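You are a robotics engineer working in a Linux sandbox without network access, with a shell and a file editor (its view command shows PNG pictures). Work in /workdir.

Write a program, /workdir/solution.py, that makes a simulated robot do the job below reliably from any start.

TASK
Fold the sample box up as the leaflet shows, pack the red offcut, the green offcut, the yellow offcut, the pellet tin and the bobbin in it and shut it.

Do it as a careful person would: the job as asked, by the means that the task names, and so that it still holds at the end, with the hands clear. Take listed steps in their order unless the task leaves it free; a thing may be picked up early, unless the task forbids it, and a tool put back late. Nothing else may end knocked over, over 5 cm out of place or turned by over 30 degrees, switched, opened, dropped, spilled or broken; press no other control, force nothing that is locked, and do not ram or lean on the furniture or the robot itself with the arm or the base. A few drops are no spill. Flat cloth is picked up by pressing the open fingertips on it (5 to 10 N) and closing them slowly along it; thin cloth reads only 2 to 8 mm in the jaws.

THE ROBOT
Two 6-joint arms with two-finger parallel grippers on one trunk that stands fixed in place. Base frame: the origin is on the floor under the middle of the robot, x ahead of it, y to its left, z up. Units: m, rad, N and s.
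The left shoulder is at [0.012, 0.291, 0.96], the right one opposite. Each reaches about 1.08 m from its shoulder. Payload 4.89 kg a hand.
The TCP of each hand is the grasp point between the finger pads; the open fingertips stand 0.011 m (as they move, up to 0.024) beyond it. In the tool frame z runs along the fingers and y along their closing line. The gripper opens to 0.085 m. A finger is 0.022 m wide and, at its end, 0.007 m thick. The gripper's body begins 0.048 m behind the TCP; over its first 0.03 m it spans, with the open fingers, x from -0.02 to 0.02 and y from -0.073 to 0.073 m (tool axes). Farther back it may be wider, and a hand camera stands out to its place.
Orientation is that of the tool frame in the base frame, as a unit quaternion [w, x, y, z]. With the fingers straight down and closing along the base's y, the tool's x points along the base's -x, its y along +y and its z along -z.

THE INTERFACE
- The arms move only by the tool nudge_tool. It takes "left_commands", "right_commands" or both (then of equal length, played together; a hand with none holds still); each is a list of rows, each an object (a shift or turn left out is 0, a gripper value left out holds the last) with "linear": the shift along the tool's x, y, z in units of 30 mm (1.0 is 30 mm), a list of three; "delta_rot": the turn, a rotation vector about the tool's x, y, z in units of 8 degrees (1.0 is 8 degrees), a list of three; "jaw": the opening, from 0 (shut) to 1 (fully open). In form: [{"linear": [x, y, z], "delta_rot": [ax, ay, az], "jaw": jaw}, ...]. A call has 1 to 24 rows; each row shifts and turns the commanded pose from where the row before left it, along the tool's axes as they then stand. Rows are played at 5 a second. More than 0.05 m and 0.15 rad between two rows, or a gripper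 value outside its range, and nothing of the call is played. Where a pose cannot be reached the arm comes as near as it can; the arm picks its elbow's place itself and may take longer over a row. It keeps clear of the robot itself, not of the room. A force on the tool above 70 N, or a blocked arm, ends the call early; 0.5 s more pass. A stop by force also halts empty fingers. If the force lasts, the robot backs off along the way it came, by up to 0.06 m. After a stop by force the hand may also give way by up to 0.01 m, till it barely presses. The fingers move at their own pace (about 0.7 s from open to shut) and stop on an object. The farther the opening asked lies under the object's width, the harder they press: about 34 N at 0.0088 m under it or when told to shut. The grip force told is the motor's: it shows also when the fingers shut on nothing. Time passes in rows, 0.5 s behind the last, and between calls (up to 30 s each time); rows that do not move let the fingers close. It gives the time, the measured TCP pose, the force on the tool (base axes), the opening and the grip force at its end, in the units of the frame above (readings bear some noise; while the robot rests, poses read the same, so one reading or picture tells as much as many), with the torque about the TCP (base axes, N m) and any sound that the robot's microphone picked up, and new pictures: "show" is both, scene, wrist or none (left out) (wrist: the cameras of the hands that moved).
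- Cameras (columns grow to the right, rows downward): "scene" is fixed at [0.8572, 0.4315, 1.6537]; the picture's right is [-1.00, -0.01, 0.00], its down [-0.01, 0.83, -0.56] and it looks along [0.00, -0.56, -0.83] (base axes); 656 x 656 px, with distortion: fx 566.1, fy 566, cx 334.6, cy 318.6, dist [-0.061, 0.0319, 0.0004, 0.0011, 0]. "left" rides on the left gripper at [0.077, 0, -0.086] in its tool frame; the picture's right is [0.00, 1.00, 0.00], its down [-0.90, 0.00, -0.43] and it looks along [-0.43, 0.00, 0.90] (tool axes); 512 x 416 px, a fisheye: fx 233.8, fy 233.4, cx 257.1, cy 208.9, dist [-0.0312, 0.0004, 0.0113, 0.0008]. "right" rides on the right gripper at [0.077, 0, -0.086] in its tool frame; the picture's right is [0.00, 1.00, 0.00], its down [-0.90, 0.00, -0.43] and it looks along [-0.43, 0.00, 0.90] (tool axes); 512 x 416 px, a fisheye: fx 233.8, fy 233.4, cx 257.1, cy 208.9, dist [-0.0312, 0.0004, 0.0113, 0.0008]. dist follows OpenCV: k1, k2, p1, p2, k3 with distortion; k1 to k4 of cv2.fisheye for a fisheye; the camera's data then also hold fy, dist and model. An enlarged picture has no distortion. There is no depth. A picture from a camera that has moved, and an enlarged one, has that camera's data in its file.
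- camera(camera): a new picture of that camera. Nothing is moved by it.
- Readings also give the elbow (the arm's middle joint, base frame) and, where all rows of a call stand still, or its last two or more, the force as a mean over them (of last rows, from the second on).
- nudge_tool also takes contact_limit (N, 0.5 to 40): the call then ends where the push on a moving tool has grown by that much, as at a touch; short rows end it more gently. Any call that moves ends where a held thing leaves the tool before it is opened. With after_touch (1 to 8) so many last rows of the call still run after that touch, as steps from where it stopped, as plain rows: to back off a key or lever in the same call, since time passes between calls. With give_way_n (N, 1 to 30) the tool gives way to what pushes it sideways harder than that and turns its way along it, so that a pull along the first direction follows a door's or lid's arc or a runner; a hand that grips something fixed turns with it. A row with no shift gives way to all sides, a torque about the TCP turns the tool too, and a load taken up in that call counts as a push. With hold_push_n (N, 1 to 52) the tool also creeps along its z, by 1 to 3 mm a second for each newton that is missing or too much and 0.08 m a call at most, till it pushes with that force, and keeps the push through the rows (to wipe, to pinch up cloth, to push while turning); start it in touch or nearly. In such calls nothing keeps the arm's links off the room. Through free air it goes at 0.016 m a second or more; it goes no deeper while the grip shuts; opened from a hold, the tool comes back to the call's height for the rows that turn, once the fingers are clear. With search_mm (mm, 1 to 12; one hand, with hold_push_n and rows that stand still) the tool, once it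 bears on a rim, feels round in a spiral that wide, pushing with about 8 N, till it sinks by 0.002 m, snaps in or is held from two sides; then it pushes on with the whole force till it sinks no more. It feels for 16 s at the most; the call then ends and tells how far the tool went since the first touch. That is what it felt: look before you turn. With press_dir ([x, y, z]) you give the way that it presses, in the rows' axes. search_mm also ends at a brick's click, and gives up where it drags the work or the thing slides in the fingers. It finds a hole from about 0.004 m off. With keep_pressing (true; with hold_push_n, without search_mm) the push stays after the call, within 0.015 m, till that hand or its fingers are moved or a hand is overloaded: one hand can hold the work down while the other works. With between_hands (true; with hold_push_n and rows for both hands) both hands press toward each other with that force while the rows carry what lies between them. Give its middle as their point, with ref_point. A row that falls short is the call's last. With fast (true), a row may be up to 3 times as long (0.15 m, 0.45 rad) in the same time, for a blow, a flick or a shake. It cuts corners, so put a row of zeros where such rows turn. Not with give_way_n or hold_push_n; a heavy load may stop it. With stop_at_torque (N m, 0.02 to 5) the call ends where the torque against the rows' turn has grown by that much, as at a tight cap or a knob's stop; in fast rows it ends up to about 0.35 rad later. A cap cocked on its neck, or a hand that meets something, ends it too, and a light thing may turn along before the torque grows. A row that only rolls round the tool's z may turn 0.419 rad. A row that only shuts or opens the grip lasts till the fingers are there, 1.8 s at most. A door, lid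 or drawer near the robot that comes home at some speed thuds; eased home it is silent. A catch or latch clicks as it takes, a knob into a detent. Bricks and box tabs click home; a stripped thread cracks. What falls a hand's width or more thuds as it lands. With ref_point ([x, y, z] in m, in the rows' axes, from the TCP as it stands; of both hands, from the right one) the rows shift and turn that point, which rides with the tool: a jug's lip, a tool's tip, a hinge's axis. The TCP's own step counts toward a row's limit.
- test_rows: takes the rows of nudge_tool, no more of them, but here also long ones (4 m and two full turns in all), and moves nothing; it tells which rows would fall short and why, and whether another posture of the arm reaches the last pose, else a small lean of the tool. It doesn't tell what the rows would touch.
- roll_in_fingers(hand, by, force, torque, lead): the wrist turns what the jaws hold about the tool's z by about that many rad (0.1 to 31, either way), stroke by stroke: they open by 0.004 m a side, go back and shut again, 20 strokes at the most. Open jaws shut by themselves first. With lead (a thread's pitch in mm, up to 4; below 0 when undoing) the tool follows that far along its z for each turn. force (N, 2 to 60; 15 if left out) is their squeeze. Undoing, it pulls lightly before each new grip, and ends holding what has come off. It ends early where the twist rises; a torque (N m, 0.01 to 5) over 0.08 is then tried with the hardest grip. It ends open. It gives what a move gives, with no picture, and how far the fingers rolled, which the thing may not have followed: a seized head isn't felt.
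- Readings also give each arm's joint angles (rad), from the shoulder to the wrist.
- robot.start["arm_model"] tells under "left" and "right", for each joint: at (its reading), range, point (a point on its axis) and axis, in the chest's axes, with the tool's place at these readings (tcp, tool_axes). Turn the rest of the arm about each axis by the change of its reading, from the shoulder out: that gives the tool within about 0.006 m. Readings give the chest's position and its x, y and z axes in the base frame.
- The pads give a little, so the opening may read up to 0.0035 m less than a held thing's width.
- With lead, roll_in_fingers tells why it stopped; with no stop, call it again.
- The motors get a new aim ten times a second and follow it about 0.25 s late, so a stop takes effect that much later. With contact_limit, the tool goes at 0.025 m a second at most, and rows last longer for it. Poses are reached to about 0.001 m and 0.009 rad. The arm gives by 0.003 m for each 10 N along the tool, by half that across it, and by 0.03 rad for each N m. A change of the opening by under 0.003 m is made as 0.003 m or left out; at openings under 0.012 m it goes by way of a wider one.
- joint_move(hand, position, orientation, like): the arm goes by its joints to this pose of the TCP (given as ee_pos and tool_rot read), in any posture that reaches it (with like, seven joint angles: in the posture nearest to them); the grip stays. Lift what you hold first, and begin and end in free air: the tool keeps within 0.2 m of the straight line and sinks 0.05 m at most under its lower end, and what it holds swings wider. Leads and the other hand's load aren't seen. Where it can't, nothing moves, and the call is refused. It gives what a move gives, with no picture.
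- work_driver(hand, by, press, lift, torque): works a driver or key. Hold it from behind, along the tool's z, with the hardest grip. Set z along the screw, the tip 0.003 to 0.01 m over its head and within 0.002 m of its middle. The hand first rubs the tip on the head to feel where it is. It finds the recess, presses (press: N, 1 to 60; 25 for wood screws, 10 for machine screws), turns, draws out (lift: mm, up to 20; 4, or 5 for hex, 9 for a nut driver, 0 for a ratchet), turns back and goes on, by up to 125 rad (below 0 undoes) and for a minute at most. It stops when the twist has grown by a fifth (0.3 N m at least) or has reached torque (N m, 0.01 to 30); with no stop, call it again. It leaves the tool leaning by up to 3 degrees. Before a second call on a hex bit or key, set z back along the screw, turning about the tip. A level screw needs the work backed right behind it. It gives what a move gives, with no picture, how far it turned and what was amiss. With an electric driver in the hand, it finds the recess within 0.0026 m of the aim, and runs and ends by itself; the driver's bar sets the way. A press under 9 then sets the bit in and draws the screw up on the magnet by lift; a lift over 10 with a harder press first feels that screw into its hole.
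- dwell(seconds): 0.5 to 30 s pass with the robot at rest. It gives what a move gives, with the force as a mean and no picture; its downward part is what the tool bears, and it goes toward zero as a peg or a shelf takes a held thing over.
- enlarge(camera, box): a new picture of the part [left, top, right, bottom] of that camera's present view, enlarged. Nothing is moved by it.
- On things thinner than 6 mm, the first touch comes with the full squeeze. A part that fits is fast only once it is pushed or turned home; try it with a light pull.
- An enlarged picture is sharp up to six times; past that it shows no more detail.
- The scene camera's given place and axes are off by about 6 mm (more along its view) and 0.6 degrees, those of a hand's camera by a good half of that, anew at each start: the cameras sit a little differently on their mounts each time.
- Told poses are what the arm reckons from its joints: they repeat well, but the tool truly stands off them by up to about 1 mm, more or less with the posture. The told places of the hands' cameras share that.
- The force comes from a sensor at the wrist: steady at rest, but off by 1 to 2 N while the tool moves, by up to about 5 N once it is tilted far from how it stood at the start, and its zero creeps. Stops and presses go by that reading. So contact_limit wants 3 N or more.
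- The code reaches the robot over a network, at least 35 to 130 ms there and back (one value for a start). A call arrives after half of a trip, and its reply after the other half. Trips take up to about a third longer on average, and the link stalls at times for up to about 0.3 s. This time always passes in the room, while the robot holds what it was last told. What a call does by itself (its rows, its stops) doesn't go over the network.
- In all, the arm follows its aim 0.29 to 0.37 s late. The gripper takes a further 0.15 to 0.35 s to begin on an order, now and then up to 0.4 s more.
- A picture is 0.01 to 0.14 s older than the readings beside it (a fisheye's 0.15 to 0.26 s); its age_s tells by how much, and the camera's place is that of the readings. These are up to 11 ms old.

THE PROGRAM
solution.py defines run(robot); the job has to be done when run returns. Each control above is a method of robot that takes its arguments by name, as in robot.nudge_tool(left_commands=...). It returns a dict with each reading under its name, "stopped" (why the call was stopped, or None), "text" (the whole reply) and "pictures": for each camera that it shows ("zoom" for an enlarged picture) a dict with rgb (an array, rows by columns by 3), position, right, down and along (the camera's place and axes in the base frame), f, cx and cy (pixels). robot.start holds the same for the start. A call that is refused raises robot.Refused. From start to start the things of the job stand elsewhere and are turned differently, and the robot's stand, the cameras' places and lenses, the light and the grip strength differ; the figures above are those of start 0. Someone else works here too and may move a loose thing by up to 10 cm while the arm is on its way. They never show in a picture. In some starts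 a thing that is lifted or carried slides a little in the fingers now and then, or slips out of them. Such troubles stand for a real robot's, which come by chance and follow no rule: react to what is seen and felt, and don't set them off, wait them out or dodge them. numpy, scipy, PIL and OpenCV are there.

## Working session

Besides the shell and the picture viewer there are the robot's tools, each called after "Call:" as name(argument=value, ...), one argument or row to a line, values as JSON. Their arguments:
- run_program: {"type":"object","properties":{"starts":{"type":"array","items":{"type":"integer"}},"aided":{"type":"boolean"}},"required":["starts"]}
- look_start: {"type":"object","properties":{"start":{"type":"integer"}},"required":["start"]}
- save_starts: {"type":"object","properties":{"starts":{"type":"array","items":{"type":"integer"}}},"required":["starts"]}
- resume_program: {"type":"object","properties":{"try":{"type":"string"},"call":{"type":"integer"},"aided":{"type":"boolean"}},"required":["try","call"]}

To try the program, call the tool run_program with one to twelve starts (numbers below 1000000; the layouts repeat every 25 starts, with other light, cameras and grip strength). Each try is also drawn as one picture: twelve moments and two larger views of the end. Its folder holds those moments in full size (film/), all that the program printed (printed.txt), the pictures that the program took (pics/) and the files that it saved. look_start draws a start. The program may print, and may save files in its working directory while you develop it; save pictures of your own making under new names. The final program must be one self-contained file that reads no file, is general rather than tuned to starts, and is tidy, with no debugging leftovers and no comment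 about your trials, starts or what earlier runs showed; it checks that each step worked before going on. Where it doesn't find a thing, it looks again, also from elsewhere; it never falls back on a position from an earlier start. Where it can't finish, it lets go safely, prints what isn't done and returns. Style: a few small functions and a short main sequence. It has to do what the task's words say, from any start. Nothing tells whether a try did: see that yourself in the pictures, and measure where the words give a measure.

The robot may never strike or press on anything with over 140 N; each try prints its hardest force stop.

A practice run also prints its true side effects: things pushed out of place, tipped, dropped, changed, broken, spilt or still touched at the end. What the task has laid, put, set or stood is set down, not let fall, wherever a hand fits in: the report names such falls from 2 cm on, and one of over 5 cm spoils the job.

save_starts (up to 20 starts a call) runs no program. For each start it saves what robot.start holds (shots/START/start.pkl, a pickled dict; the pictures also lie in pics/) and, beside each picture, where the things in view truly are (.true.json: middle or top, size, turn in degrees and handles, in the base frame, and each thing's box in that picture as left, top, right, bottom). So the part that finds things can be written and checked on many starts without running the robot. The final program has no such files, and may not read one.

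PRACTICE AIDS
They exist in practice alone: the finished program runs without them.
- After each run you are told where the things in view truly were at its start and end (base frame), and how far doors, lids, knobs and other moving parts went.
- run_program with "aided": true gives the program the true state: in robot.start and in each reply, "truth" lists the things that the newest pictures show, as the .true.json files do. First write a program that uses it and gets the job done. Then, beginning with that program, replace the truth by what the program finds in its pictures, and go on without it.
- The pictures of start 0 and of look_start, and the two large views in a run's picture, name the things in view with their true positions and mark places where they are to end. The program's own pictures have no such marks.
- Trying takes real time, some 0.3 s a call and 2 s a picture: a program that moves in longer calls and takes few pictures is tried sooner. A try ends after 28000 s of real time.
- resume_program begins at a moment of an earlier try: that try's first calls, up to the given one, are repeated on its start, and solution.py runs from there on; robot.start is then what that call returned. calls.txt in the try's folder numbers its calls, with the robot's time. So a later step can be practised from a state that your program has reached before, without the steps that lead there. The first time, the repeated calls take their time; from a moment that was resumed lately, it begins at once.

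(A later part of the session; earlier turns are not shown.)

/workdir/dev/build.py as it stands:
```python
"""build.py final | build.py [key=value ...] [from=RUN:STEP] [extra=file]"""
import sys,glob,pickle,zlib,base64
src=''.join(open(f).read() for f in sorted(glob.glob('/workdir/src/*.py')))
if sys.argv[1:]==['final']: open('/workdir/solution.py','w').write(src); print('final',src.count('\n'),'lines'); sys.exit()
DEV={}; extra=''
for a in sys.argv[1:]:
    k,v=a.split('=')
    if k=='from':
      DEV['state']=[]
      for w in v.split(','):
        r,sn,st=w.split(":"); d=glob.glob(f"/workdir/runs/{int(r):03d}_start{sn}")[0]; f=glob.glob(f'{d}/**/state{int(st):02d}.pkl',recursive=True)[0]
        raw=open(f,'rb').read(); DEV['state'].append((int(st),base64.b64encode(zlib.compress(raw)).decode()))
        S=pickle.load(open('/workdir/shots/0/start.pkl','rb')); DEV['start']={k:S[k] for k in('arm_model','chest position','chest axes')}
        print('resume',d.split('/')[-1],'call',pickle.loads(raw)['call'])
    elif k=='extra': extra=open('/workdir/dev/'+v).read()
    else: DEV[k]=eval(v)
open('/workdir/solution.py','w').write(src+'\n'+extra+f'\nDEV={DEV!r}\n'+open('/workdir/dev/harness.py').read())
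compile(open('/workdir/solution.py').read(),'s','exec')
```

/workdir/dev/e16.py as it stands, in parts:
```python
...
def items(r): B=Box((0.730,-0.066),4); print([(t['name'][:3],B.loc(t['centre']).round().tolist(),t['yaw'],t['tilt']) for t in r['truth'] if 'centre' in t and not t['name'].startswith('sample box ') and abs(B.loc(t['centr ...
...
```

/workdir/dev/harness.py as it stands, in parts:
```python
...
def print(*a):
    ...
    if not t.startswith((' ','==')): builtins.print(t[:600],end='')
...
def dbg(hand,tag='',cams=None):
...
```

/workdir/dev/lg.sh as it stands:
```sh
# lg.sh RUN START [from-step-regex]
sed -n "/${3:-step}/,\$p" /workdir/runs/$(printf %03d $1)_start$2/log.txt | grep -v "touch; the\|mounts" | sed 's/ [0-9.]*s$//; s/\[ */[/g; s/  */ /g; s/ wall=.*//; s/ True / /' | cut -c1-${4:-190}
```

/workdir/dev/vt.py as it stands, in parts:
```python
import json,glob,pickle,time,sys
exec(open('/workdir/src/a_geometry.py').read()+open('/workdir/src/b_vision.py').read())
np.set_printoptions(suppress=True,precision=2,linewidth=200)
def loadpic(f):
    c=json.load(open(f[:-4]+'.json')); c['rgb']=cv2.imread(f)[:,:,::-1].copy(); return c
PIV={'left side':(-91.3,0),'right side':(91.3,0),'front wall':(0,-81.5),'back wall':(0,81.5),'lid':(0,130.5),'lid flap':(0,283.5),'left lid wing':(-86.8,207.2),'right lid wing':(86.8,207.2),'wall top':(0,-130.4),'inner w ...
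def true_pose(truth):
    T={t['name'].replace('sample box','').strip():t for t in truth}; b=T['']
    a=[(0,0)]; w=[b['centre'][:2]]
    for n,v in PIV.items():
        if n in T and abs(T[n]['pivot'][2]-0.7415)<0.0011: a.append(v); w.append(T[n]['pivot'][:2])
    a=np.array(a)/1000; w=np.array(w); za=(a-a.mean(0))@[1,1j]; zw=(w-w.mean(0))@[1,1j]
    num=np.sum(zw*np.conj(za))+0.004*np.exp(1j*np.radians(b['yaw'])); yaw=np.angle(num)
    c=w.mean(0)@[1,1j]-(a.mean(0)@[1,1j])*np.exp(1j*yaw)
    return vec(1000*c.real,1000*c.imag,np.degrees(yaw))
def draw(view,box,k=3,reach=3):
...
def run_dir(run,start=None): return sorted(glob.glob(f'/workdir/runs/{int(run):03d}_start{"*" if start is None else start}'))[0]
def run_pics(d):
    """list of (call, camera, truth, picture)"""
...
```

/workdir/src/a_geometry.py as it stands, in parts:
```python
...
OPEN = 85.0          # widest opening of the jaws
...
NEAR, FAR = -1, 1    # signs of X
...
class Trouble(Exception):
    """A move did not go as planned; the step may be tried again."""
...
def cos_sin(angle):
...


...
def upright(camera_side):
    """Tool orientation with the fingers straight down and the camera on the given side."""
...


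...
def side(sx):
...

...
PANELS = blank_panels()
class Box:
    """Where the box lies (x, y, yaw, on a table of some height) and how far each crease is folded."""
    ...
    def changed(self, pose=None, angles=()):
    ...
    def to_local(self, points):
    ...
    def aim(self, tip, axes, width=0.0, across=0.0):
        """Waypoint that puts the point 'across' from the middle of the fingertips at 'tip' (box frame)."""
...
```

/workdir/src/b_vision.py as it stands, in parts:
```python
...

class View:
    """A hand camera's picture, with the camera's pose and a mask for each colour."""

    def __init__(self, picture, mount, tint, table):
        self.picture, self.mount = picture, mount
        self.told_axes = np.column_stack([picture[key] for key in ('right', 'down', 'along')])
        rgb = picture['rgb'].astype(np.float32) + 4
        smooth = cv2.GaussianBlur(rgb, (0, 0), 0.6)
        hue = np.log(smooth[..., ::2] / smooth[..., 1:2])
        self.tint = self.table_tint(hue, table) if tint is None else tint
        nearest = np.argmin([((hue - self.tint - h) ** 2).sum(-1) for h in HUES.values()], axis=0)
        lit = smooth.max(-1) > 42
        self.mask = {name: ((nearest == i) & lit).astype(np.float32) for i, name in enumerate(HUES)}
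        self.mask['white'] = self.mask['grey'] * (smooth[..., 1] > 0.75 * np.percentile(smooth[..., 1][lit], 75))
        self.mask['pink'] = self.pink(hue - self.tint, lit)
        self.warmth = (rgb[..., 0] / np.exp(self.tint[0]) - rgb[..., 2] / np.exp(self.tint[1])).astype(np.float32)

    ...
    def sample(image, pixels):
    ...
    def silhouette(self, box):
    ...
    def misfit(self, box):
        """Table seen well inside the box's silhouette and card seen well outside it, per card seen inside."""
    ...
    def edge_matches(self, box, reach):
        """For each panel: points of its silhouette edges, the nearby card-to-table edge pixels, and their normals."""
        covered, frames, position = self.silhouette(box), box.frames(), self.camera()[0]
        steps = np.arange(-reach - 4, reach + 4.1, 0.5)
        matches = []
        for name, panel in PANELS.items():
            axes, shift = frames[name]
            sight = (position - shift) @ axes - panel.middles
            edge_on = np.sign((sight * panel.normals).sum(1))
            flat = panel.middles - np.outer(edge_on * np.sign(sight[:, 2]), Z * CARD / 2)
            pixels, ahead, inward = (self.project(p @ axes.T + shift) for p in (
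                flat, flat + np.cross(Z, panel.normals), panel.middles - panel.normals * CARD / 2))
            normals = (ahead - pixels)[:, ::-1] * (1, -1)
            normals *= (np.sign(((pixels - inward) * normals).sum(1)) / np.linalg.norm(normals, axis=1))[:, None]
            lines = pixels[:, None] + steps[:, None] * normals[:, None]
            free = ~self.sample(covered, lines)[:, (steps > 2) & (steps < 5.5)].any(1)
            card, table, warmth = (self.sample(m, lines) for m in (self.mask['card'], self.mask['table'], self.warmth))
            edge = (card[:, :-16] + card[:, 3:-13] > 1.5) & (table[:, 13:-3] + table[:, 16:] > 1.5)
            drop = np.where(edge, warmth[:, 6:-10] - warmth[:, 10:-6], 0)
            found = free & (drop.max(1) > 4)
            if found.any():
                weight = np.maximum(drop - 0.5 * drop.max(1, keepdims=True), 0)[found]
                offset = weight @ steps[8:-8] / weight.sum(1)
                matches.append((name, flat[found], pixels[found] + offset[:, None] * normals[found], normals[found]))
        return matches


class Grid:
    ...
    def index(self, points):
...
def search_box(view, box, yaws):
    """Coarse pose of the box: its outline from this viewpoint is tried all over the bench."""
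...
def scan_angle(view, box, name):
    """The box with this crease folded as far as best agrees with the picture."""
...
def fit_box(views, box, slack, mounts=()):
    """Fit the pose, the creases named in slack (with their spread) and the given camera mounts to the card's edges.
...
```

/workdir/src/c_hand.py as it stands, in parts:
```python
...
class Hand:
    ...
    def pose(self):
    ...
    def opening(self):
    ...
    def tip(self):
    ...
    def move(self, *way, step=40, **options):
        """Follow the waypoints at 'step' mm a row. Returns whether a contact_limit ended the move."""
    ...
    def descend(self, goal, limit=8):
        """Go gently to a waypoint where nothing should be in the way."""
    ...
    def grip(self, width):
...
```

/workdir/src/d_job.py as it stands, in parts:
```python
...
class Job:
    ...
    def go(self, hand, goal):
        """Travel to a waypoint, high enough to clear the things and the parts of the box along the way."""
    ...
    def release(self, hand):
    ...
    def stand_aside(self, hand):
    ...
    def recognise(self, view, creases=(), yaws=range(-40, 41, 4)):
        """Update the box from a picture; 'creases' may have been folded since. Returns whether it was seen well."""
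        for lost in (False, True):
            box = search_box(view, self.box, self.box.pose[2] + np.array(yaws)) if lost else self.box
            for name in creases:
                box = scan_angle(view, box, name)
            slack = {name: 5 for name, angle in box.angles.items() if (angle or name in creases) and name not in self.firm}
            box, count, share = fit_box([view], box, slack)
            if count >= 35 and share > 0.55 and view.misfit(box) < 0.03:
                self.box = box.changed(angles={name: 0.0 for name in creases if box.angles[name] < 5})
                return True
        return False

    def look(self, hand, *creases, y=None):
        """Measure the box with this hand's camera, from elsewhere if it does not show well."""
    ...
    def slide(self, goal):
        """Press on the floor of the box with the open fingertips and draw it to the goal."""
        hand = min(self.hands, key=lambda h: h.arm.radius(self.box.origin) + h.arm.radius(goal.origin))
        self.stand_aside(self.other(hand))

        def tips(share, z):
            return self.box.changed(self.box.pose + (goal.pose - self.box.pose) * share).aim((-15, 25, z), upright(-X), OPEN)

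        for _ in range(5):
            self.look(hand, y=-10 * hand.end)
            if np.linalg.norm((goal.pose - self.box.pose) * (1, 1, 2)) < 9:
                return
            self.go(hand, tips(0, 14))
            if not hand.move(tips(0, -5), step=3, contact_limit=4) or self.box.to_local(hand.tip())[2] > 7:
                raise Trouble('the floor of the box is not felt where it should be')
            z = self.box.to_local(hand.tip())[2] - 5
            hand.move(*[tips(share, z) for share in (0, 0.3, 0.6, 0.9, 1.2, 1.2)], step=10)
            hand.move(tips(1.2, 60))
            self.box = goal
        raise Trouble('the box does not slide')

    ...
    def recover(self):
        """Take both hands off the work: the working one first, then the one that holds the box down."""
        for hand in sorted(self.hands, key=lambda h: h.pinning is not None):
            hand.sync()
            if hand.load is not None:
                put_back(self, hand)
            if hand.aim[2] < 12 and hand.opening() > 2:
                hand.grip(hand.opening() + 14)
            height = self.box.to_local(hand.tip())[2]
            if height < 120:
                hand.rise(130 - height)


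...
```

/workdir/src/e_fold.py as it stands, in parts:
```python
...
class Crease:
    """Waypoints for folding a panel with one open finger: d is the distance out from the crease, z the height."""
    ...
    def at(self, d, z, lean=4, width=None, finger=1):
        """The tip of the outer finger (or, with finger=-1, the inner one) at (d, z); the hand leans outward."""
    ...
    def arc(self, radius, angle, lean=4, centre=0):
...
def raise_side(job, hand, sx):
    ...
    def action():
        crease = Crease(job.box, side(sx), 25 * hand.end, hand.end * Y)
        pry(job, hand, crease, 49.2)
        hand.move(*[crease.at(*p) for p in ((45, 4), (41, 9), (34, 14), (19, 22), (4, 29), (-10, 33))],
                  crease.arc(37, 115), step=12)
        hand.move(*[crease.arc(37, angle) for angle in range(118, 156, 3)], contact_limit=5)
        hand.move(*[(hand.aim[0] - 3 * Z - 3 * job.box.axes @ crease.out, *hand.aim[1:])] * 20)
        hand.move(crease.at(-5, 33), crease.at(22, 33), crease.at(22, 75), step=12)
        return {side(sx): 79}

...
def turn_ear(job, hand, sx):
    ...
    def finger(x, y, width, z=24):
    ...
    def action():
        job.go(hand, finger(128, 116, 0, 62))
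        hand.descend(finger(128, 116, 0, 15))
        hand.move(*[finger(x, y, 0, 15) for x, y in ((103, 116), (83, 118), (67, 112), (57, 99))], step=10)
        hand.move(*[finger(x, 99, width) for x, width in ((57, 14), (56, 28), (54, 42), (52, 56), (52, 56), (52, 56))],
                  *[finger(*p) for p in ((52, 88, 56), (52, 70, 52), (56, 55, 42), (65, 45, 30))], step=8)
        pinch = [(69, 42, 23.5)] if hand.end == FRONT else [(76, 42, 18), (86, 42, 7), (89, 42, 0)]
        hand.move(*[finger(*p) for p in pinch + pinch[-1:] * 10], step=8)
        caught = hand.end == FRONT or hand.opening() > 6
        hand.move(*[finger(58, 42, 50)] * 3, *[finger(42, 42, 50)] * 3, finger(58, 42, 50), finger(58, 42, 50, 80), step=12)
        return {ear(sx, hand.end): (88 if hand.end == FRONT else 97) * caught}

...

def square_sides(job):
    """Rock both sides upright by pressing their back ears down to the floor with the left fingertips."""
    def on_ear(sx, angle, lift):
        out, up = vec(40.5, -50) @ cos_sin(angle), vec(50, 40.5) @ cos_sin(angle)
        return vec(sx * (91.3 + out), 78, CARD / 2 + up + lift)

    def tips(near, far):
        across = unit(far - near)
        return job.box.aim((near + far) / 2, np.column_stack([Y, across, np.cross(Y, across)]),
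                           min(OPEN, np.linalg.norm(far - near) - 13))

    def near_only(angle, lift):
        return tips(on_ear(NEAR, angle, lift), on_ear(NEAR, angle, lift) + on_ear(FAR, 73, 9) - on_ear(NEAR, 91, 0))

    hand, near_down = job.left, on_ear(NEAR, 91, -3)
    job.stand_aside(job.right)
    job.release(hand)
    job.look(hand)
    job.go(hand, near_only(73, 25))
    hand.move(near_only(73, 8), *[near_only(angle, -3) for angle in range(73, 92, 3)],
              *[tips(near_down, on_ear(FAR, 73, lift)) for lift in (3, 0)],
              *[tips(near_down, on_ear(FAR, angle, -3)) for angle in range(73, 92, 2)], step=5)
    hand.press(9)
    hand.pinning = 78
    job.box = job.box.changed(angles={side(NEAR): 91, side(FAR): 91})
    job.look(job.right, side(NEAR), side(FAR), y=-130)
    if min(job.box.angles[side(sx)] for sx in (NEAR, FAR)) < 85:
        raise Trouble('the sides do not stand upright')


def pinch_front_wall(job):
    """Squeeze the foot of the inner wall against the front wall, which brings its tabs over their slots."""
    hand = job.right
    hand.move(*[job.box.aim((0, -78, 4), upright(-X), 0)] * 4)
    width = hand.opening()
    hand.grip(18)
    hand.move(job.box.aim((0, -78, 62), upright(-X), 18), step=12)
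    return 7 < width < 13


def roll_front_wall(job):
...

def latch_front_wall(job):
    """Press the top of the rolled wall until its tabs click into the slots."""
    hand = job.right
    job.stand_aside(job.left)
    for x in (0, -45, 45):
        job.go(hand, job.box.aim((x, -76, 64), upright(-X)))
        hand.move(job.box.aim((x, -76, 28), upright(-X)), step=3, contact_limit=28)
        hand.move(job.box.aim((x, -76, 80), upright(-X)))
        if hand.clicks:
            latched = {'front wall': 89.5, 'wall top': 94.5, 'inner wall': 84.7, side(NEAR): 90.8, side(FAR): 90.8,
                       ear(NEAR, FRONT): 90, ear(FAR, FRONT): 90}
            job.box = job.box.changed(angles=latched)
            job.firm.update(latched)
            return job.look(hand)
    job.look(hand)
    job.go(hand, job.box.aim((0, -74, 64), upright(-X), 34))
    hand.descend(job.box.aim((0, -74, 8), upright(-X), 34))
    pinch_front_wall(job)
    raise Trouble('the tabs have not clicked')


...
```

```bash
cd /workdir; sh dev/lg.sh 63 6 "step 5" 200
```

```text
== step 5 turning in the far front ear call 61 t=126
 dbg swept [57.3 -99.4 15.1] w0.0 g22 F [0.3 -1.5 0.2] ffe=78 fs=88 ns=72 dY -0.6
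 dbg open [80.9 -99.5 23.6] w56.8 g0 F [-0.4 -1.1 0.8] ffe=81 fs=79 ns=72 dY -0.6
 dbg in [80.4 -45. 23.8] w31.2 g0 F [0.4 -1.1 -0.5] ffe=149 fs=87 ns=72 dY -0.6
 dbg pinch [81.8 -42.3 23.8] w23.1 g1 F [1.5 -1.8 0.9] ffe=157 fs=90 ns=72 dY -0.6
 dbg rel [82.9 -41.9 23.6] w50.4 g0 F [-0.4 -0.2 0.8] ffe=141 fs=78 ns=72 dY -0.6
 dbg push [68. -42.5 23.8] w50.8 g1 F [2.7 -1.2 -0.1] ffe=126 fs=90 ns=72 dY -0.6
 dbg back [82.3 -41.8 23.6] w50.4 g1 F [-1.2 0.7 0.7] ffe=140 fs=74 ns=72 dY -0.6
 dbg up [83.2 -42.6 79.4] w50.4 g0 F [-0.2 -0.2 -0.3] ffe=89 fs=70 ns=72 dY -0.6
 dbg push long [76.9 -42. 45.6] w54.9 g14 F [10.4 -1.8 35. ] ffe=89 fs=74 ns=72 dY -0.6
 dbg back slow [92.4 -42.1 38.4] w54.3 g12 F [14.1 -0.2 21.5] ffe=89 fs=54 ns=72 dY -0.6
 dbg up [83.5 -42. 79.9] w50.1 g0 F [-0.4 -0.2 -0.2] ffe=89 fs=69 ns=72 dY -0.6
 dbg wait [83.5 -42. 79.9] w50.1 g0 F [-0.5 -0.8 -0.1] ffe=89 fs=69 ns=72 dY -0.6
end step 5 t=164
```

```bash
cd /workdir; cat > dev/showmask.py <<'E'
exec(open('/workdir/dev/vt.py').read())
COL={'table':(200,120,60),'card':(60,170,220),'grey':(128,128,128),'red':(0,0,255),'green':(0,200,0),'yellow':(0,255,255),'blue':(255,0,0)}
ims=[]
for a in sys.argv[1:]:
    r,s,c=a.split(':'); d=run_dir(r,s); pics,views=run_pics(d)
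    v=[v for v in views if v[0]==int(c)][0]; f=[p for p in pics if p[0]==int(c)][0][3]
    view=View(loadpic(f),v[2],v[3],v[5]); box=Box(v[4],v[5],v[6])
    m=np.zeros((416,512,3),np.uint8)
    for n,col in COL.items(): m[view.mask[n]>0]=col
    sil=view.silhouette(box); m[(sil-cv2.erode(sil,np.ones((3,3))))>0]=255
    ims.append(np.hstack([draw(view,box,1.4),cv2.resize(m,None,fx=1.4,fy=1.4,interpolation=cv2.INTER_NEAREST)]))
cv2.imwrite('/workdir/pics/sheet.png',np.vstack(ims))
E
python3 dev/showmask.py 62:0:85
```

```text
(no output)
```

View /workdir/pics/sheet.png

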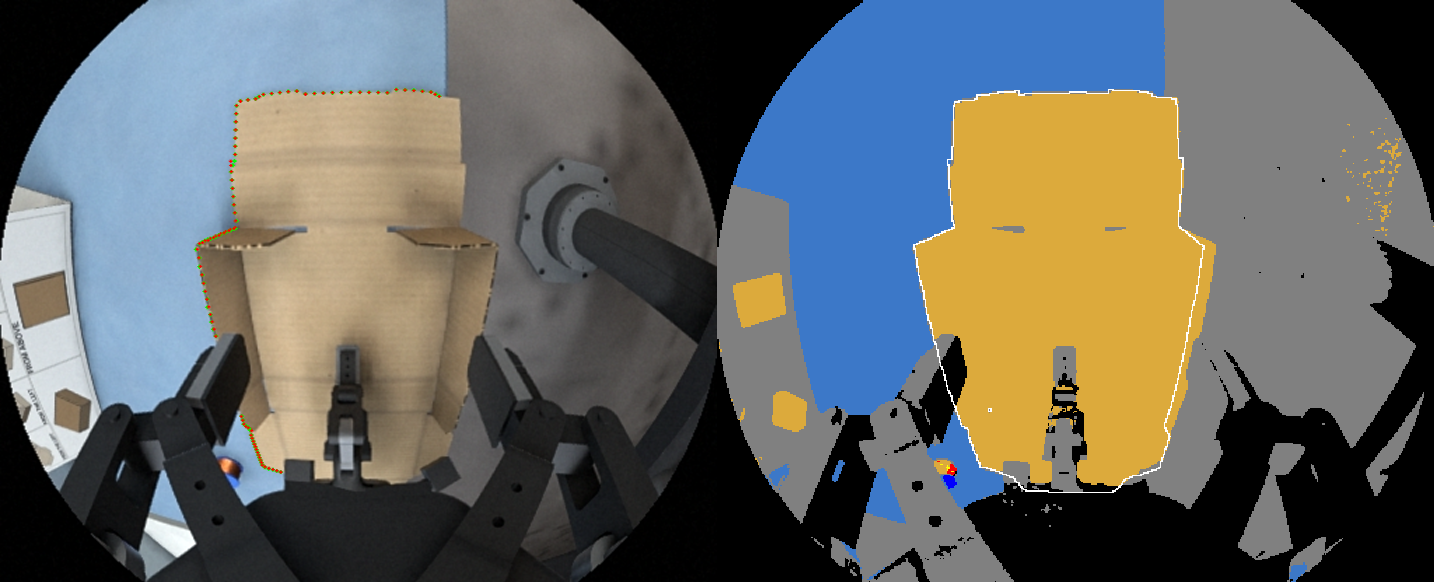

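```bash
cd /workdir; python3 - <<'E'
s=open('src/b_vision.py').read()
s=s.replace('''            card, table, warmth = (self.sample(m, lines) for m in (self.mask['card'], self.mask['table'], self.warmth))
            edge = (card[:, :-16] + card[:, 3:-13] > 1.5) & (table[:, 13:-3] + table[:, 16:] > 1.5)
''','''            card, ground, warmth = (self.sample(m, lines) for m in (self.mask['card'], self.ground, self.warmth))
            edge = (card[:, :-16] + card[:, 3:-13] > 1.5) & (ground[:, 13:-3] + ground[:, 16:] > 1.5)
''')
s=s.replace('''        self.warmth = (rgb''','''        self.ground = self.mask['table'] + self.mask['grey'] * OFF_HAND
        self.warmth = (rgb''')
s=s.replace('''

class View:''','''

# The part of a hand camera's picture that its own open fingers never cover.
OFF_HAND = np.ones((416, 512), np.float32)
for sign in (-1, 1):
    cv2.fillPoly(OFF_HAND, [np.array([(257 + sign * u, v) for u, v in (
        (0, 335), (66, 335), (70, 228), (100, 228), (135, 275), (215, 280), (260, 420), (0, 420))])], 0)


class View:''',1)
open('src/b_vision.py','w').write(s)
E
cat > dev/evalfit.py <<'E'
exec(open('/workdir/dev/vt.py').read())
def myname(n): return n.replace('sample box ','').replace('left','near').replace('right','far').replace('lid wing','wing').replace('lid flap','flap')
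E=[];A={}
for a in sys.argv[1:]:
    r,s=a.split(':'); d=run_dir(r,s); pics,views=run_pics(d); seen=set(); rng=np.random.default_rng(0)
    for v in views:
        if v[0] in seen or not v[2].any() or not v[8]: continue
        seen.add(v[0]); f=[p for p in pics if p[0]==v[0]][0][3]
        try: tp=true_pose(v[8])
        except KeyError: continue
        view=View(loadpic(f),v[2],v[3],v[5]); ta={myname(t['name']):t['now'] for t in v[8] if 'now' in t}
        ang={n:(ta.get(n,v[6][n])+rng.normal()*4 if ta.get(n,v[6][n])>5 else 0) for n in PANELS}
        box=Box(tp+rng.normal(size=3)*(2,2,0.7),v[5],ang)
        box,c,sh=fit_box([view],box,{n:5 for n,a in ang.items() if a})
        E.append([*(box.pose-tp),c,sh,view.misfit(box)])
        if abs(box.pose-tp).max()>2.5 or sh<0.7: print(a,v[0],v[1],box.pose-tp,c,'%.2f'%sh)
        for n in ta:
            if ta[n]>5: A.setdefault(n,[]).append(box.angles[n]-ta[n])
E=np.array(E); print(len(E),'mean',E.mean(0),'sd',E.std(0),'min',E.min(0),'max',E.max(0))
for n,v in A.items(): print(n,len(v),'%.1f sd %.1f max %.1f'%(np.mean(v),np.std(v),np.abs(v).max()))
E
python3 dev/evalfit.py 58:0 58:1 58:6 62:0 62:1 62:6; python3 dev/showmask.py 62:0:85; python3 - <<'E'
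exec(open('/workdir/dev/vt.py').read())
ims=[]
for r,s,c in ((62,0,85),(62,0,89),(62,6,86),(62,1,144)):
    d=run_dir(r,s); pics,views=run_pics(d); im=cv2.imread([p for p in pics if p[0]==c][0][3]); m=OFF_HAND.astype(np.uint8); im[(m-cv2.erode(m,np.ones((3,3))))>0]=(0,255,0); ims.append(im[200:])
cv2.imwrite('/workdir/pics/sheet.png',np.vstack([np.hstack(ims[:2]),np.hstack(ims[2:])]))
E
```

```text
58:0 149 left [-2.32  1.66 -1.16] 141 0.67
58:0 159 right [ 1.79  4.43 -0.42] 91 0.78
58:0 185 right [ 11.67 -24.71  -0.4 ] 150 0.85
58:0 200 right [ 0.46  3.34 -0.87] 160 0.87
58:1 143 right [ 0.99  2.93 -0.08] 150 0.88
58:1 153 right [ 0.38  3.29 -0.3 ] 113 0.90
58:6 129 right [ 1.19  2.55 -0.01] 108 0.79
120 mean [  0.46   0.74  -0.29 154.71   0.94   0.  ] sd [ 1.23  2.52  0.18 25.34  0.06  0.01] min [ -2.32 -24.71  -1.16  91.     0.67   0.  ] max [ 11.67   4.43   0.09 242.     1.     0.1 ]
near side 93 1.7 sd 1.2 max 5.3
far side 74 1.0 sd 0.7 max 2.6
far front ear 50 2.4 sd 3.1 max 7.5
near front ear 51 -0.2 sd 3.9 max 7.6
far back ear 44 -0.2 sd 4.0 max 9.0
near back ear 43 -1.1 sd 3.9 max 9.8
wall top 20 4.1 sd 5.2 max 19.0
front wall 17 -2.2 sd 2.6 max 8.6
inner wall 16 -0.6 sd 4.4 max 8.4
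```

View /workdir/pics/sheet.png

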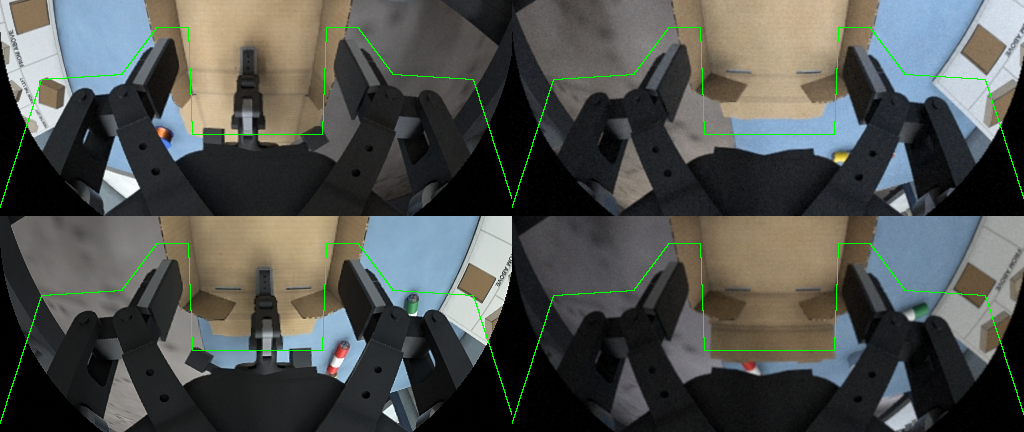

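```bash
cd /workdir; python3 - <<'E'
s=open('src/e_fold.py').read()
s=s.replace('''        hand.move(*[crease.arc(37, angle) for angle in range(118, 156, 3)], contact_limit=5)
        hand.move(*[(hand.aim[0] - 3 * Z - 3 * job.box.axes @ crease.out, *hand.aim[1:])] * 20)
''','''        hand.move(*[crease.arc(37, angle) for angle in range(118, 155, 3)], contact_limit=9)
        hand.move(*[(hand.aim[0] - 2 * Z - 2 * job.box.axes @ crease.out, *hand.aim[1:])] * 16)
''')
s=s.replace('''        hand.move(*[finger(58, 42, 50)] * 3, *[finger(42, 42, 50)] * 3, finger(58, 42, 50), finger(58, 42, 50, 80), step=12)
''','''        hand.move(*[finger(*p) for p in [(55, 42, 45)] * 2 + [(44, 42, 50), (43, 20, 50), (43, 20, 50), (58, 20, 50)]], step=8)
        hand.move(finger(58, 20, 50, 80))
''')
a=s.index('def square_sides(job)'); b=s.index('def latch_front_wall')
s=s[:a]+'''def square_sides(job):
    """Rock both sides upright: the left fingertips press the ends of the back ears down and follow them inward."""
    def tips(z, width=OPEN):
        return job.box.aim((0, 74, z), upright(Y), width)

    job.stand_aside(job.right)
    job.release(job.left)
    job.look(job.left)
    job.go(job.left, tips(66))
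    if min(job.box.angles[side(sx)] for sx in (NEAR, FAR)) < 77:
        job.left.move(tips(40), tips(40), tips(56), step=3)
    job.left.move(tips(50), tips(47, 80), tips(44, 75), tips(42, 71), tips(42, 71), step=3)
    job.left.pinning, clamped = 74, job.box.changed(angles={side(NEAR): 88, side(FAR): 88})
    job.box = clamped
    job.look(job.right, side(NEAR), side(FAR), y=-130)
    if min(job.box.angles[side(sx)] for sx in (NEAR, FAR)) < 84:
        raise Trouble('the sides do not stand upright')
    job.box = clamped


def pinch_front_wall(job):
    """Squeeze the foot of the inner wall against the front wall, which brings its tabs over their slots."""
    hand = job.right
    for _ in range(3):
        hand.move(*[job.box.aim((0, y, z), upright(-X), width) for y, z, width in (
            (-69, 4, 28), (-71, 4.5, 22), (-74, 5, 14), (-78, 6, 0), (-78, 6, 0), (-78, 6, 0), (-78, 6, 0))])
        if 7 < hand.opening() < 12:
            hand.grip(22)
            return hand.move(job.box.aim((0, -78, 64), upright(-X), 22), step=12)
    hand.grip(OPEN)
    job.box = job.box.changed(angles={'front wall': 50, 'wall top': 50, 'inner wall': 50})
    raise Trouble('the inner wall has not rolled in')


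def roll_front_wall(job):
    """Roll the inner wall over the ears with one finger while the other backs the front wall."""
    def inner(d, z, lean, width=None):
        return crease.at(d, z, lean, width or (3 - d) / cos_sin(lean)[0], finger=-1)

    square_sides(job)
    hand, crease = job.right, Crease(job.box, 'front wall', 0, -X)
    job.go(hand, inner(85, 110, 20, 60))
    hand.move(inner(80, 72, 35, 60))
    hand.move(*[inner(d, z, 35, 60) for d, z in ((57, 66), (38, 73), (20, 77), (0, 76))], inner(-18, 69, 35, 55),
              inner(-30, 61, 33, 48), step=6)
    hand.move(*[inner(*p) for p in ((-36, 52, 30), (-37, 43, 26), (-36, 35, 22), (-36, 29, 17), (-34, 21, 11),
                                    (-31, 13, 5), (-29, 7, 0), (-29, 4, 0))], step=4)
    job.release(job.left)
    pinch_front_wall(job)
    job.box = job.box.changed(angles={'front wall': 90, 'wall top': 70, 'inner wall': 109})


'''+s[b:]
s=s.replace('''    job.go(hand, job.box.aim((0, -74, 64), upright(-X), 34))
    hand.descend(job.box.aim((0, -74, 8), upright(-X), 34))
''','''    job.go(hand, job.box.aim((0, -72, 64), upright(-X), 40))
    hand.descend(job.box.aim((0, -72, 8), upright(-X), 40))
''')
open('src/e_fold.py','w').write(s)
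s=open('src/d_job.py').read()
s=s.replace('''            if np.linalg.norm((goal.pose - self.box.pose) * (1, 1, 2)) < 9:
                return
''','''            distance = np.linalg.norm((goal.pose - self.box.pose) * (1, 1, 2))
            if distance < 13:
                return
''')
s=s.replace('''            z = self.box.to_local(hand.tip())[2] - 5
            hand.move(*[tips(share, z) for share in (0, 0.3, 0.6, 0.9, 1.2, 1.2)], step=10)
            hand.move(tips(1.2, 60))
''','''            z, end = self.box.to_local(hand.tip())[2] - 5, 1 + 12 / distance   # the fingers give before the box follows
            hand.move(*[tips(share * end, z) for share in (0, 0.25, 0.5, 0.75, 1, 1)], step=10)
            hand.move(tips(end, 60))
''')
s=s.replace('''            box = search_box(view, self.box, self.box.pose[2] + np.array(yaws)) if lost else self.box
            for name in creases:
                box = scan_angle(view, box, name)
            slack = {name: 5 for name, angle in box.angles.items() if (angle or name in creases) and name not in self.firm}
            box, count, share = fit_box([view], box, slack)
''','''            box = search_box(view, self.box, self.box.pose[2] + np.array(yaws)) if lost else self.box
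            for name in loose if lost else creases:
                box = scan_angle(view, box, name)
            box, count, share = fit_box([view], box, dict.fromkeys(loose, 5))
''')
s=s.replace('''        for lost in (False, True):
''','''        loose = [name for name, angle in self.box.angles.items() if (angle or name in creases) and name not in self.firm]
        for lost in (False, True):
''')
s=s.replace('''            if hand.aim[2] < 12 and hand.opening() > 2:
                hand.grip(hand.opening() + 14)
''','''            if hand.opening() > hand.aim[2] + 2:
                hand.grip(min(OPEN, hand.opening() + 30))
''')
open('src/d_job.py','w').write(s)
E
cat > dev/x2.py <<'E'
_pinch=pinch_front_wall
def pinch_front_wall(job):
    dbg(job.right,'before pinch'); _pinch(job); dbg(job.right,'after')
E
python3 dev/build.py tries=2 extra=x2.py last=15
```

```text
(no output)
```

Call:
run_program(
  starts=[0,1,6,2],
  aided=true,
)

```text
start 0: the program ran to its end; ended at 372 s after 159 calls; force stops 0; side effects: none; picture: runs/064_start0/film.png
truly, at the start (base frame, m): sample box middle [0.822, -0.17, 0.741], turned 11.0 degrees; red offcut middle [0.888, -0.499, 0.752], turned -105.0 degrees; sample box inside top [0.822, -0.168, 0.743], turned 11.0 degrees; green offcut middle [0.738, -0.536, 0.752], turned 127.0 degrees; yellow offcut middle [0.955, -0.389, 0.752], turned -10.0 degrees; pellet tin middle [1.047, -0.397, 0.755], turned 80.0 degrees; bobbin middle [0.948, 0.23, 0.755], turned 84.0 degrees; sample box left lid wing middle [0.677, 0.015, 0.741], turned to 0.0 degrees (shut 90.0, open 0.0); sample box lid flap middle [0.762, 0.128, 0.741], turned to 0.0 degrees (shut 90.0, open 0.0); sample box left back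 ear middle [0.688, -0.089, 0.741], turned to 0.0 degrees (shut 90.0, open 0.0); sample box lid middle [0.781, 0.033, 0.741], turned to -0.0 degrees (shut 90.0, open 0.0); sample box left front ear middle [0.73, -0.298, 0.741], turned to -0.0 degrees (shut 90.0, open 0.0); sample box back wall middle [0.801, -0.066, 0.741], turned to -0.0 degrees (shut 90.0, open 0.0); sample box left side middle [0.708, -0.193, 0.741], turned to 0.0 degrees (shut 90.0, open 0.0); sample box right lid wing middle [0.884, 0.057, 0.741], turned to 0.0 degrees (shut 90.0, open 0.0)
truly, at the end (base frame, m): sample box middle [0.764, 0.104, 0.742], turned 1.0 degrees; red offcut middle [0.888, -0.499, 0.752], turned -105.0 degrees; sample box inside top [0.764, 0.106, 0.743], turned 1.0 degrees; green offcut middle [0.738, -0.536, 0.752], turned 127.0 degrees; yellow offcut middle [0.955, -0.389, 0.752], turned -10.0 degrees; pellet tin middle [1.047, -0.397, 0.755], turned 80.0 degrees; bobbin middle [0.948, 0.23, 0.755], turned 84.0 degrees; sample box inner wall middle [0.766, -0.034, 0.797], turned to 1.7 degrees (shut 90.0, open 0.0); sample box left back ear middle [0.694, 0.178, 0.771], turned to 96.9 degrees (shut 90.0, open 0.0); sample box right back ear middle [0.834, 0.179, 0.771], turned to 97.0 degrees (shut 90.0, open 0.0); sample box wall top middle [0.766, -0.018, 0.775], turned to 14.4 degrees (shut 90.0, open 0.0); sample box left side middle [0.668, 0.103, 0.766], turned to 78.9 degrees (shut 90.0, open 0.0); sample box right side middle [0.861, 0.105, 0.766], turned to 77.9 degrees (shut 90.0, open 0.0); sample box back wall middle [0.764, 0.21, 0.742], turned to -0.1 degrees (shut 90.0, open 0.0); sample box left front ear middle [0.698, 0.022, 0.771], turned to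 84.2 degrees (shut 90.0, open 0.0); sample box front wall middle [0.765, 0.003, 0.757], turned to 38.4 degrees (shut 90.0, open 0.0)
truly, parts that move: sample box left lid wing turns from 90 (shut) to 0 (open) degrees: 0 at the start, 0 to 0 on the way, -0 at the end; sample box lid flap turns from 90 (shut) to 0 (open) degrees: 0 at the start, 0 to 0 on the way, 0 at the end; sample box left back ear turns from 90 (shut) to 0 (open) degrees: 0 at the start, -5.8 to 172.1 on the way, 96.9 at the end; sample box lid turns from 90 (shut) to 0 (open) degrees: -0 at the start, -0.4 to -0 on the way, -0 at the end; sample box left front ear turns from 90 (shut) to 0 (open) degrees: -0 at the start, -5.9 to 156.7 on the way, 84.2 at the end; sample box back wall turns from 90 (shut) to 0 (open) degrees: -0 at the start, -0.1 to 0.4 on the way, -0.1 at the end; sample box left side turns from 90 (shut) to 0 (open) degrees: 0 at the start, 0 to 137.4 on the way, 78.9 at the end; sample box right lid wing turns from 90 (shut) to 0 (open) degrees: 0 at the start, 0 to 0.2 on the way, 0.2 at the end
rolling in the front wall: the inner wall has not rolled in
rolling in the front wall: the sides do not stand upright
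Not done: rolling in the front wall did not succeed.
end step 10 t=372 wall=550

start 1: the program ran to its end; ended at 385 s after 170 calls; force stops 0; side effects: none; picture: runs/064_start1/film.png
truly, at the start (base frame, m): sample box middle [0.829, -0.008, 0.741], turned -3.0 degrees; red offcut middle [0.706, -0.338, 0.752], turned -75.0 degrees; sample box inside top [0.829, -0.006, 0.743], turned -3.0 degrees; green offcut middle [0.985, -0.192, 0.752], turned -164.0 degrees; yellow offcut middle [1.027, -0.373, 0.752], turned 110.0 degrees; pellet tin middle [0.928, -0.323, 0.755], turned 16.0 degrees; bobbin middle [0.738, 0.343, 0.755], turned 169.0 degrees; sample box left front ear middle [0.707, -0.108, 0.741], turned to -0.0 degrees (shut 90.0, open 0.0); sample box left back ear middle [0.72, 0.104, 0.741], turned to 0.0 degrees (shut 90.0, open 0.0); sample box left lid wing middle [0.736, 0.208, 0.741], turned to 0.0 degrees (shut 90.0, open 0.0); sample box inner wall middle [0.82, -0.169, 0.741], turned to 0.0 degrees (shut 90.0, open 0.0); sample box wall top middle [0.821, -0.142, 0.741], turned to -0.0 degrees (shut 90.0, open 0.0); sample box front wall middle [0.823, -0.114, 0.741], turned to -0.0 degrees (shut 90.0, open 0.0); sample box left side middle [0.713, -0.001, 0.741], turned to 0.0 degrees (shut 90.0, open 0.0); sample box lid middle [0.841, 0.199, 0.741], turned to 0.0 degrees (shut 90.0, open 0.0); sample box back wall middle [0.835, 0.098, 0.741], turned to -0.0 degrees (shut 90.0, open 0.0)
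truly, at the end (base frame, m): sample box middle [0.751, 0.114, 0.742], turned -1.0 degrees; red offcut middle [0.706, -0.338, 0.752], turned -75.0 degrees; sample box inside top [0.751, 0.116, 0.743], turned -1.0 degrees; green offcut middle [0.985, -0.192, 0.752], turned -164.0 degrees; yellow offcut middle [1.027, -0.373, 0.752], turned 110.0 degrees; pellet tin middle [0.928, -0.323, 0.755], turned 16.0 degrees; bobbin middle [0.707, 0.462, 0.755], turned 164.0 degrees; sample box inner wall middle [0.749, -0.021, 0.799], turned to 2.7 degrees (shut 90.0, open 0.0); sample box right back ear middle [0.821, 0.186, 0.771], turned to 102.1 degrees (shut 90.0, open 0.0); sample box left back ear middle [0.682, 0.19, 0.771], turned to 96.9 degrees (shut 90.0, open 0.0); sample box wall top middle [0.749, -0.006, 0.776], turned to 13.9 degrees (shut 90.0, open 0.0); sample box back wall middle [0.752, 0.221, 0.742], turned to -0.1 degrees (shut 90.0, open 0.0); sample box right side middle [0.847, 0.113, 0.766], turned to 78.7 degrees (shut 90.0, open 0.0); sample box left side middle [0.654, 0.116, 0.766], turned to 79.2 degrees (shut 90.0, open 0.0); sample box front wall middle [0.749, 0.014, 0.758], turned to 40.8 degrees (shut 90.0, open 0.0); sample box left front ear middle [0.682, 0.035, 0.771], turned to 85.7 degrees (shut 90.0, open 0.0)
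truly, parts that move: sample box left front ear turns from 90 (shut) to 0 (open) degrees: -0 at the start, -6.7 to 156.5 on the way, 85.7 at the end; sample box left back ear turns from 90 (shut) to 0 (open) degrees: 0 at the start, -6.7 to 172 on the way, 96.9 at the end; sample box left lid wing turns from 90 (shut) to 0 (open) degrees: 0 at the start, 0 to 0 on the way, 0 at the end; sample box inner wall turns from 90 (shut) to 0 (open) degrees: 0 at the start, 0 to 16.9 on the way, 2.7 at the end; sample box wall top turns from 90 (shut) to 0 (open) degrees: -0 at the start, -0 to 35.4 on the way, 13.9 at the end; sample box front wall turns from 90 (shut) to 0 (open) degrees: -0 at the start, -0.1 to 85.3 on the way, 40.8 at the end; sample box left side turns from 90 (shut) to 0 (open) degrees: 0 at the start, 0 to 137.8 on the way, 79.2 at the end; sample box lid turns from 90 (shut) to 0 (open) degrees: 0 at the start, -0.4 to 0 on the way, -0.1 at the end
rolling in the front wall: the inner wall has not rolled in
rolling in the front wall: the sides do not stand upright
Not done: rolling in the front wall did not succeed.
end step 10 t=385 wall=573

start 6: the program ran to its end; ended at 463 s after 207 calls; force stops 0; side effects: lot box is still touched; picture: runs/064_start6/film.png
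truly, at the start (base frame, m): sample box middle [0.72, -0.067, 0.741], turned 6.0 degrees; red offcut middle [0.86, -0.315, 0.752], turned 91.0 degrees; sample box inside top [0.72, -0.065, 0.743], turned 6.0 degrees; green offcut middle [0.988, -0.199, 0.752], turned -66.0 degrees; yellow offcut middle [0.872, -0.437, 0.752], turned -87.0 degrees; pellet tin middle [1.072, -0.335, 0.755], turned 130.0 degrees; bobbin middle [0.903, 0.484, 0.755], turned 98.0 degrees; sample box left lid wing middle [0.591, 0.13, 0.741], turned to 0.0 degrees (shut 90.0, open 0.0); sample box left back ear middle [0.593, 0.025, 0.741], turned to 0.0 degrees (shut 90.0, open 0.0); sample box lid middle [0.697, 0.139, 0.741], turned to 0.0 degrees (shut 90.0, open 0.0); sample box back wall middle [0.708, 0.039, 0.741], turned to -0.0 degrees (shut 90.0, open 0.0); sample box inner wall middle [0.738, -0.227, 0.741], turned to -0.0 degrees (shut 90.0, open 0.0); sample box left side middle [0.605, -0.08, 0.741], turned to 0.0 degrees (shut 90.0, open 0.0); sample box lid flap middle [0.686, 0.235, 0.741], turned to 0.0 degrees (shut 90.0, open 0.0); sample box left front ear middle [0.617, -0.187, 0.741], turned to -0.0 degrees (shut 90.0, open 0.0); sample box wall top middle [0.735, -0.2, 0.741], turned to -0.0 degrees (shut 90.0, open 0.0)
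truly, at the end (base frame, m): sample box middle [0.696, -0.047, 0.741], turned 1.0 degrees; red offcut middle [0.86, -0.315, 0.752], turned 91.0 degrees; sample box inside top [0.696, -0.045, 0.743], turned 1.0 degrees; green offcut middle [0.988, -0.199, 0.752], turned -66.0 degrees; yellow offcut middle [0.872, -0.437, 0.752], turned -87.0 degrees; pellet tin middle [1.072, -0.335, 0.755], turned 130.0 degrees; bobbin middle [0.903, 0.484, 0.755], turned 98.0 degrees; sample box inner wall middle [0.698, -0.121, 0.766], turned to 88.1 degrees (shut 90.0, open 0.0); sample box front wall middle [0.698, -0.128, 0.766], turned to 89.4 degrees (shut 90.0, open 0.0); sample box wall top middle [0.698, -0.125, 0.79], turned to 91.1 degrees (shut 90.0, open 0.0); sample box right side middle [0.788, -0.045, 0.766], turned to 89.3 degrees (shut 90.0, open 0.0); sample box left side middle [0.604, -0.048, 0.766], turned to 89.3 degrees (shut 90.0, open 0.0); sample box lid middle [0.693, 0.138, 0.813], turned to -1.8 degrees (shut 90.0, open 0.0); sample box left lid wing middle [0.608, 0.129, 0.831], turned to 95.8 degrees (shut 90.0, open 0.0); sample box lid flap middle [0.692, 0.201, 0.876], turned to 56.3 degrees (shut 90.0, open 0.0); sample box right back ear middle [0.759, 0.029, 0.766], turned to 97.6 degrees (shut 90.0, open 0.0)
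truly, parts that move: sample box left lid wing turns from 90 (shut) to 0 (open) degrees: 0 at the start, 0 to 172 on the way, 95.8 at the end; sample box left back ear turns from 90 (shut) to 0 (open) degrees: 0 at the start, -6.2 to 172 on the way, 97.1 at the end; sample box lid turns from 90 (shut) to 0 (open) degrees: 0 at the start, -2.4 to 0.2 on the way, -1.8 at the end; sample box back wall turns from 90 (shut) to 0 (open) degrees: -0 at the start, -0.2 to 0.4 on the way, -0.1 at the end; sample box inner wall turns from 90 (shut) to 0 (open) degrees: -0 at the start, -0 to 108.7 on the way, 88.1 at the end; sample box left side turns from 90 (shut) to 0 (open) degrees: 0 at the start, 0 to 137.6 on the way, 89.3 at the end; sample box lid flap turns from 90 (shut) to 0 (open) degrees: 0 at the start, 0 to 101.5 on the way, 56.3 at the end; sample box left front ear turns from 90 (shut) to 0 (open) degrees: -0 at the start, -6.2 to 156.6 on the way, 89.6 at the end
end step 16 t=463 wall=725

start 2: the program ran to its end; ended at 172 s after 86 calls; force stops 0; side effects: none; picture: runs/064_start2/film.png
truly, at the start (base frame, m): sample box middle [0.788, 0.026, 0.741], turned -15.0 degrees; red offcut middle [0.945, -0.212, 0.752], turned -83.0 degrees; sample box inside top [0.789, 0.027, 0.743], turned -15.0 degrees; green offcut middle [1.026, -0.245, 0.752], turned -93.0 degrees; yellow offcut middle [0.676, -0.388, 0.752], turned -93.0 degrees; pellet tin middle [0.754, -0.354, 0.755], turned 151.0 degrees; bobbin middle [0.743, 0.525, 0.755], turned 64.0 degrees; sample box inner wall middle [0.746, -0.13, 0.741], turned to 0.0 degrees (shut 90.0, open 0.0); sample box left back ear middle [0.704, 0.158, 0.741], turned to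 0.0 degrees (shut 90.0, open 0.0); sample box left side middle [0.676, 0.056, 0.741], turned to 0.0 degrees (shut 90.0, open 0.0); sample box wall top middle [0.753, -0.104, 0.741], turned to -0.0 degrees (shut 90.0, open 0.0); sample box left front ear middle [0.648, -0.047, 0.741], turned to -0.0 degrees (shut 90.0, open 0.0); sample box front wall middle [0.76, -0.077, 0.741], turned to -0.0 degrees (shut 90.0, open 0.0); sample box left lid wing middle [0.742, 0.257, 0.741], turned to 0.0 degrees (shut 90.0, open 0.0); sample box back wall middle [0.816, 0.128, 0.741], turned to -0.0 degrees (shut 90.0, open 0.0); sample box right front ear middle [0.872, -0.109, 0.741], turned to -0.0 degrees (shut 90.0, open 0.0)
truly, at the end (base frame, m): sample box middle [0.688, 0.036, 0.741], turned -7.0 degrees; red offcut middle [0.945, -0.212, 0.752], turned -83.0 degrees; sample box inside top [0.688, 0.038, 0.743], turned -7.0 degrees; green offcut middle [1.026, -0.245, 0.752], turned -93.0 degrees; yellow offcut middle [0.676, -0.388, 0.752], turned -93.0 degrees; pellet tin middle [0.754, -0.354, 0.755], turned 151.0 degrees; bobbin middle [0.743, 0.525, 0.755], turned 64.0 degrees; sample box back wall middle [0.7, 0.142, 0.741], turned to -0.0 degrees (shut 90.0, open 0.0); sample box left side middle [0.572, 0.05, 0.742], turned to 0.1 degrees (shut 90.0, open 0.0); sample box left back ear middle [0.585, 0.155, 0.742], turned to 0.1 degrees (shut 90.0, open 0.0); sample box front wall middle [0.675, -0.069, 0.742], turned to 0.0 degrees (shut 90.0, open 0.0); sample box right side middle [0.803, 0.022, 0.742], turned to 0.2 degrees (shut 90.0, open 0.0); sample box right back ear middle [0.816, 0.127, 0.742], turned to 0.2 degrees (shut 90.0, open 0.0); sample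 box wall top middle [0.672, -0.097, 0.742], turned to -0.0 degrees (shut 90.0, open 0.0); sample box left front ear middle [0.56, -0.056, 0.742], turned to 0.0 degrees (shut 90.0, open 0.0); sample box lid middle [0.713, 0.242, 0.741], turned to 0.0 degrees (shut 90.0, open 0.0)
truly, parts that move: sample box inner wall turns from 90 (shut) to 0 (open) degrees: 0 at the start, 0 to 0 on the way, -0 at the end; sample box left back ear turns from 90 (shut) to 0 (open) degrees: 0 at the start, 0 to 0.1 on the way, 0.1 at the end; sample box left side turns from 90 (shut) to 0 (open) degrees: 0 at the start, 0 to 0.1 on the way, 0.1 at the end; sample box wall top turns from 90 (shut) to 0 (open) degrees: -0 at the start, -0 to -0 on the way, -0 at the end; sample box left front ear turns from 90 (shut) to 0 (open) degrees: -0 at the start, -0 to -0 on the way, 0 at the end; sample box front wall turns from 90 (shut) to 0 (open) degrees: -0 at the start, -0 to 0.1 on the way, 0 at the end; sample box left lid wing turns from 90 (shut) to 0 (open) degrees: 0 at the start, 0 to 0 on the way, 0 at the end; sample box back wall turns from 90 (shut) to 0 (open) degrees: -0 at the start, -0 to -0 on the way, -0 at the end
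making room: the box does not slide
making room: the box does not slide
Not done: making room did not succeed.
end step 2 t=172 wall=225
```

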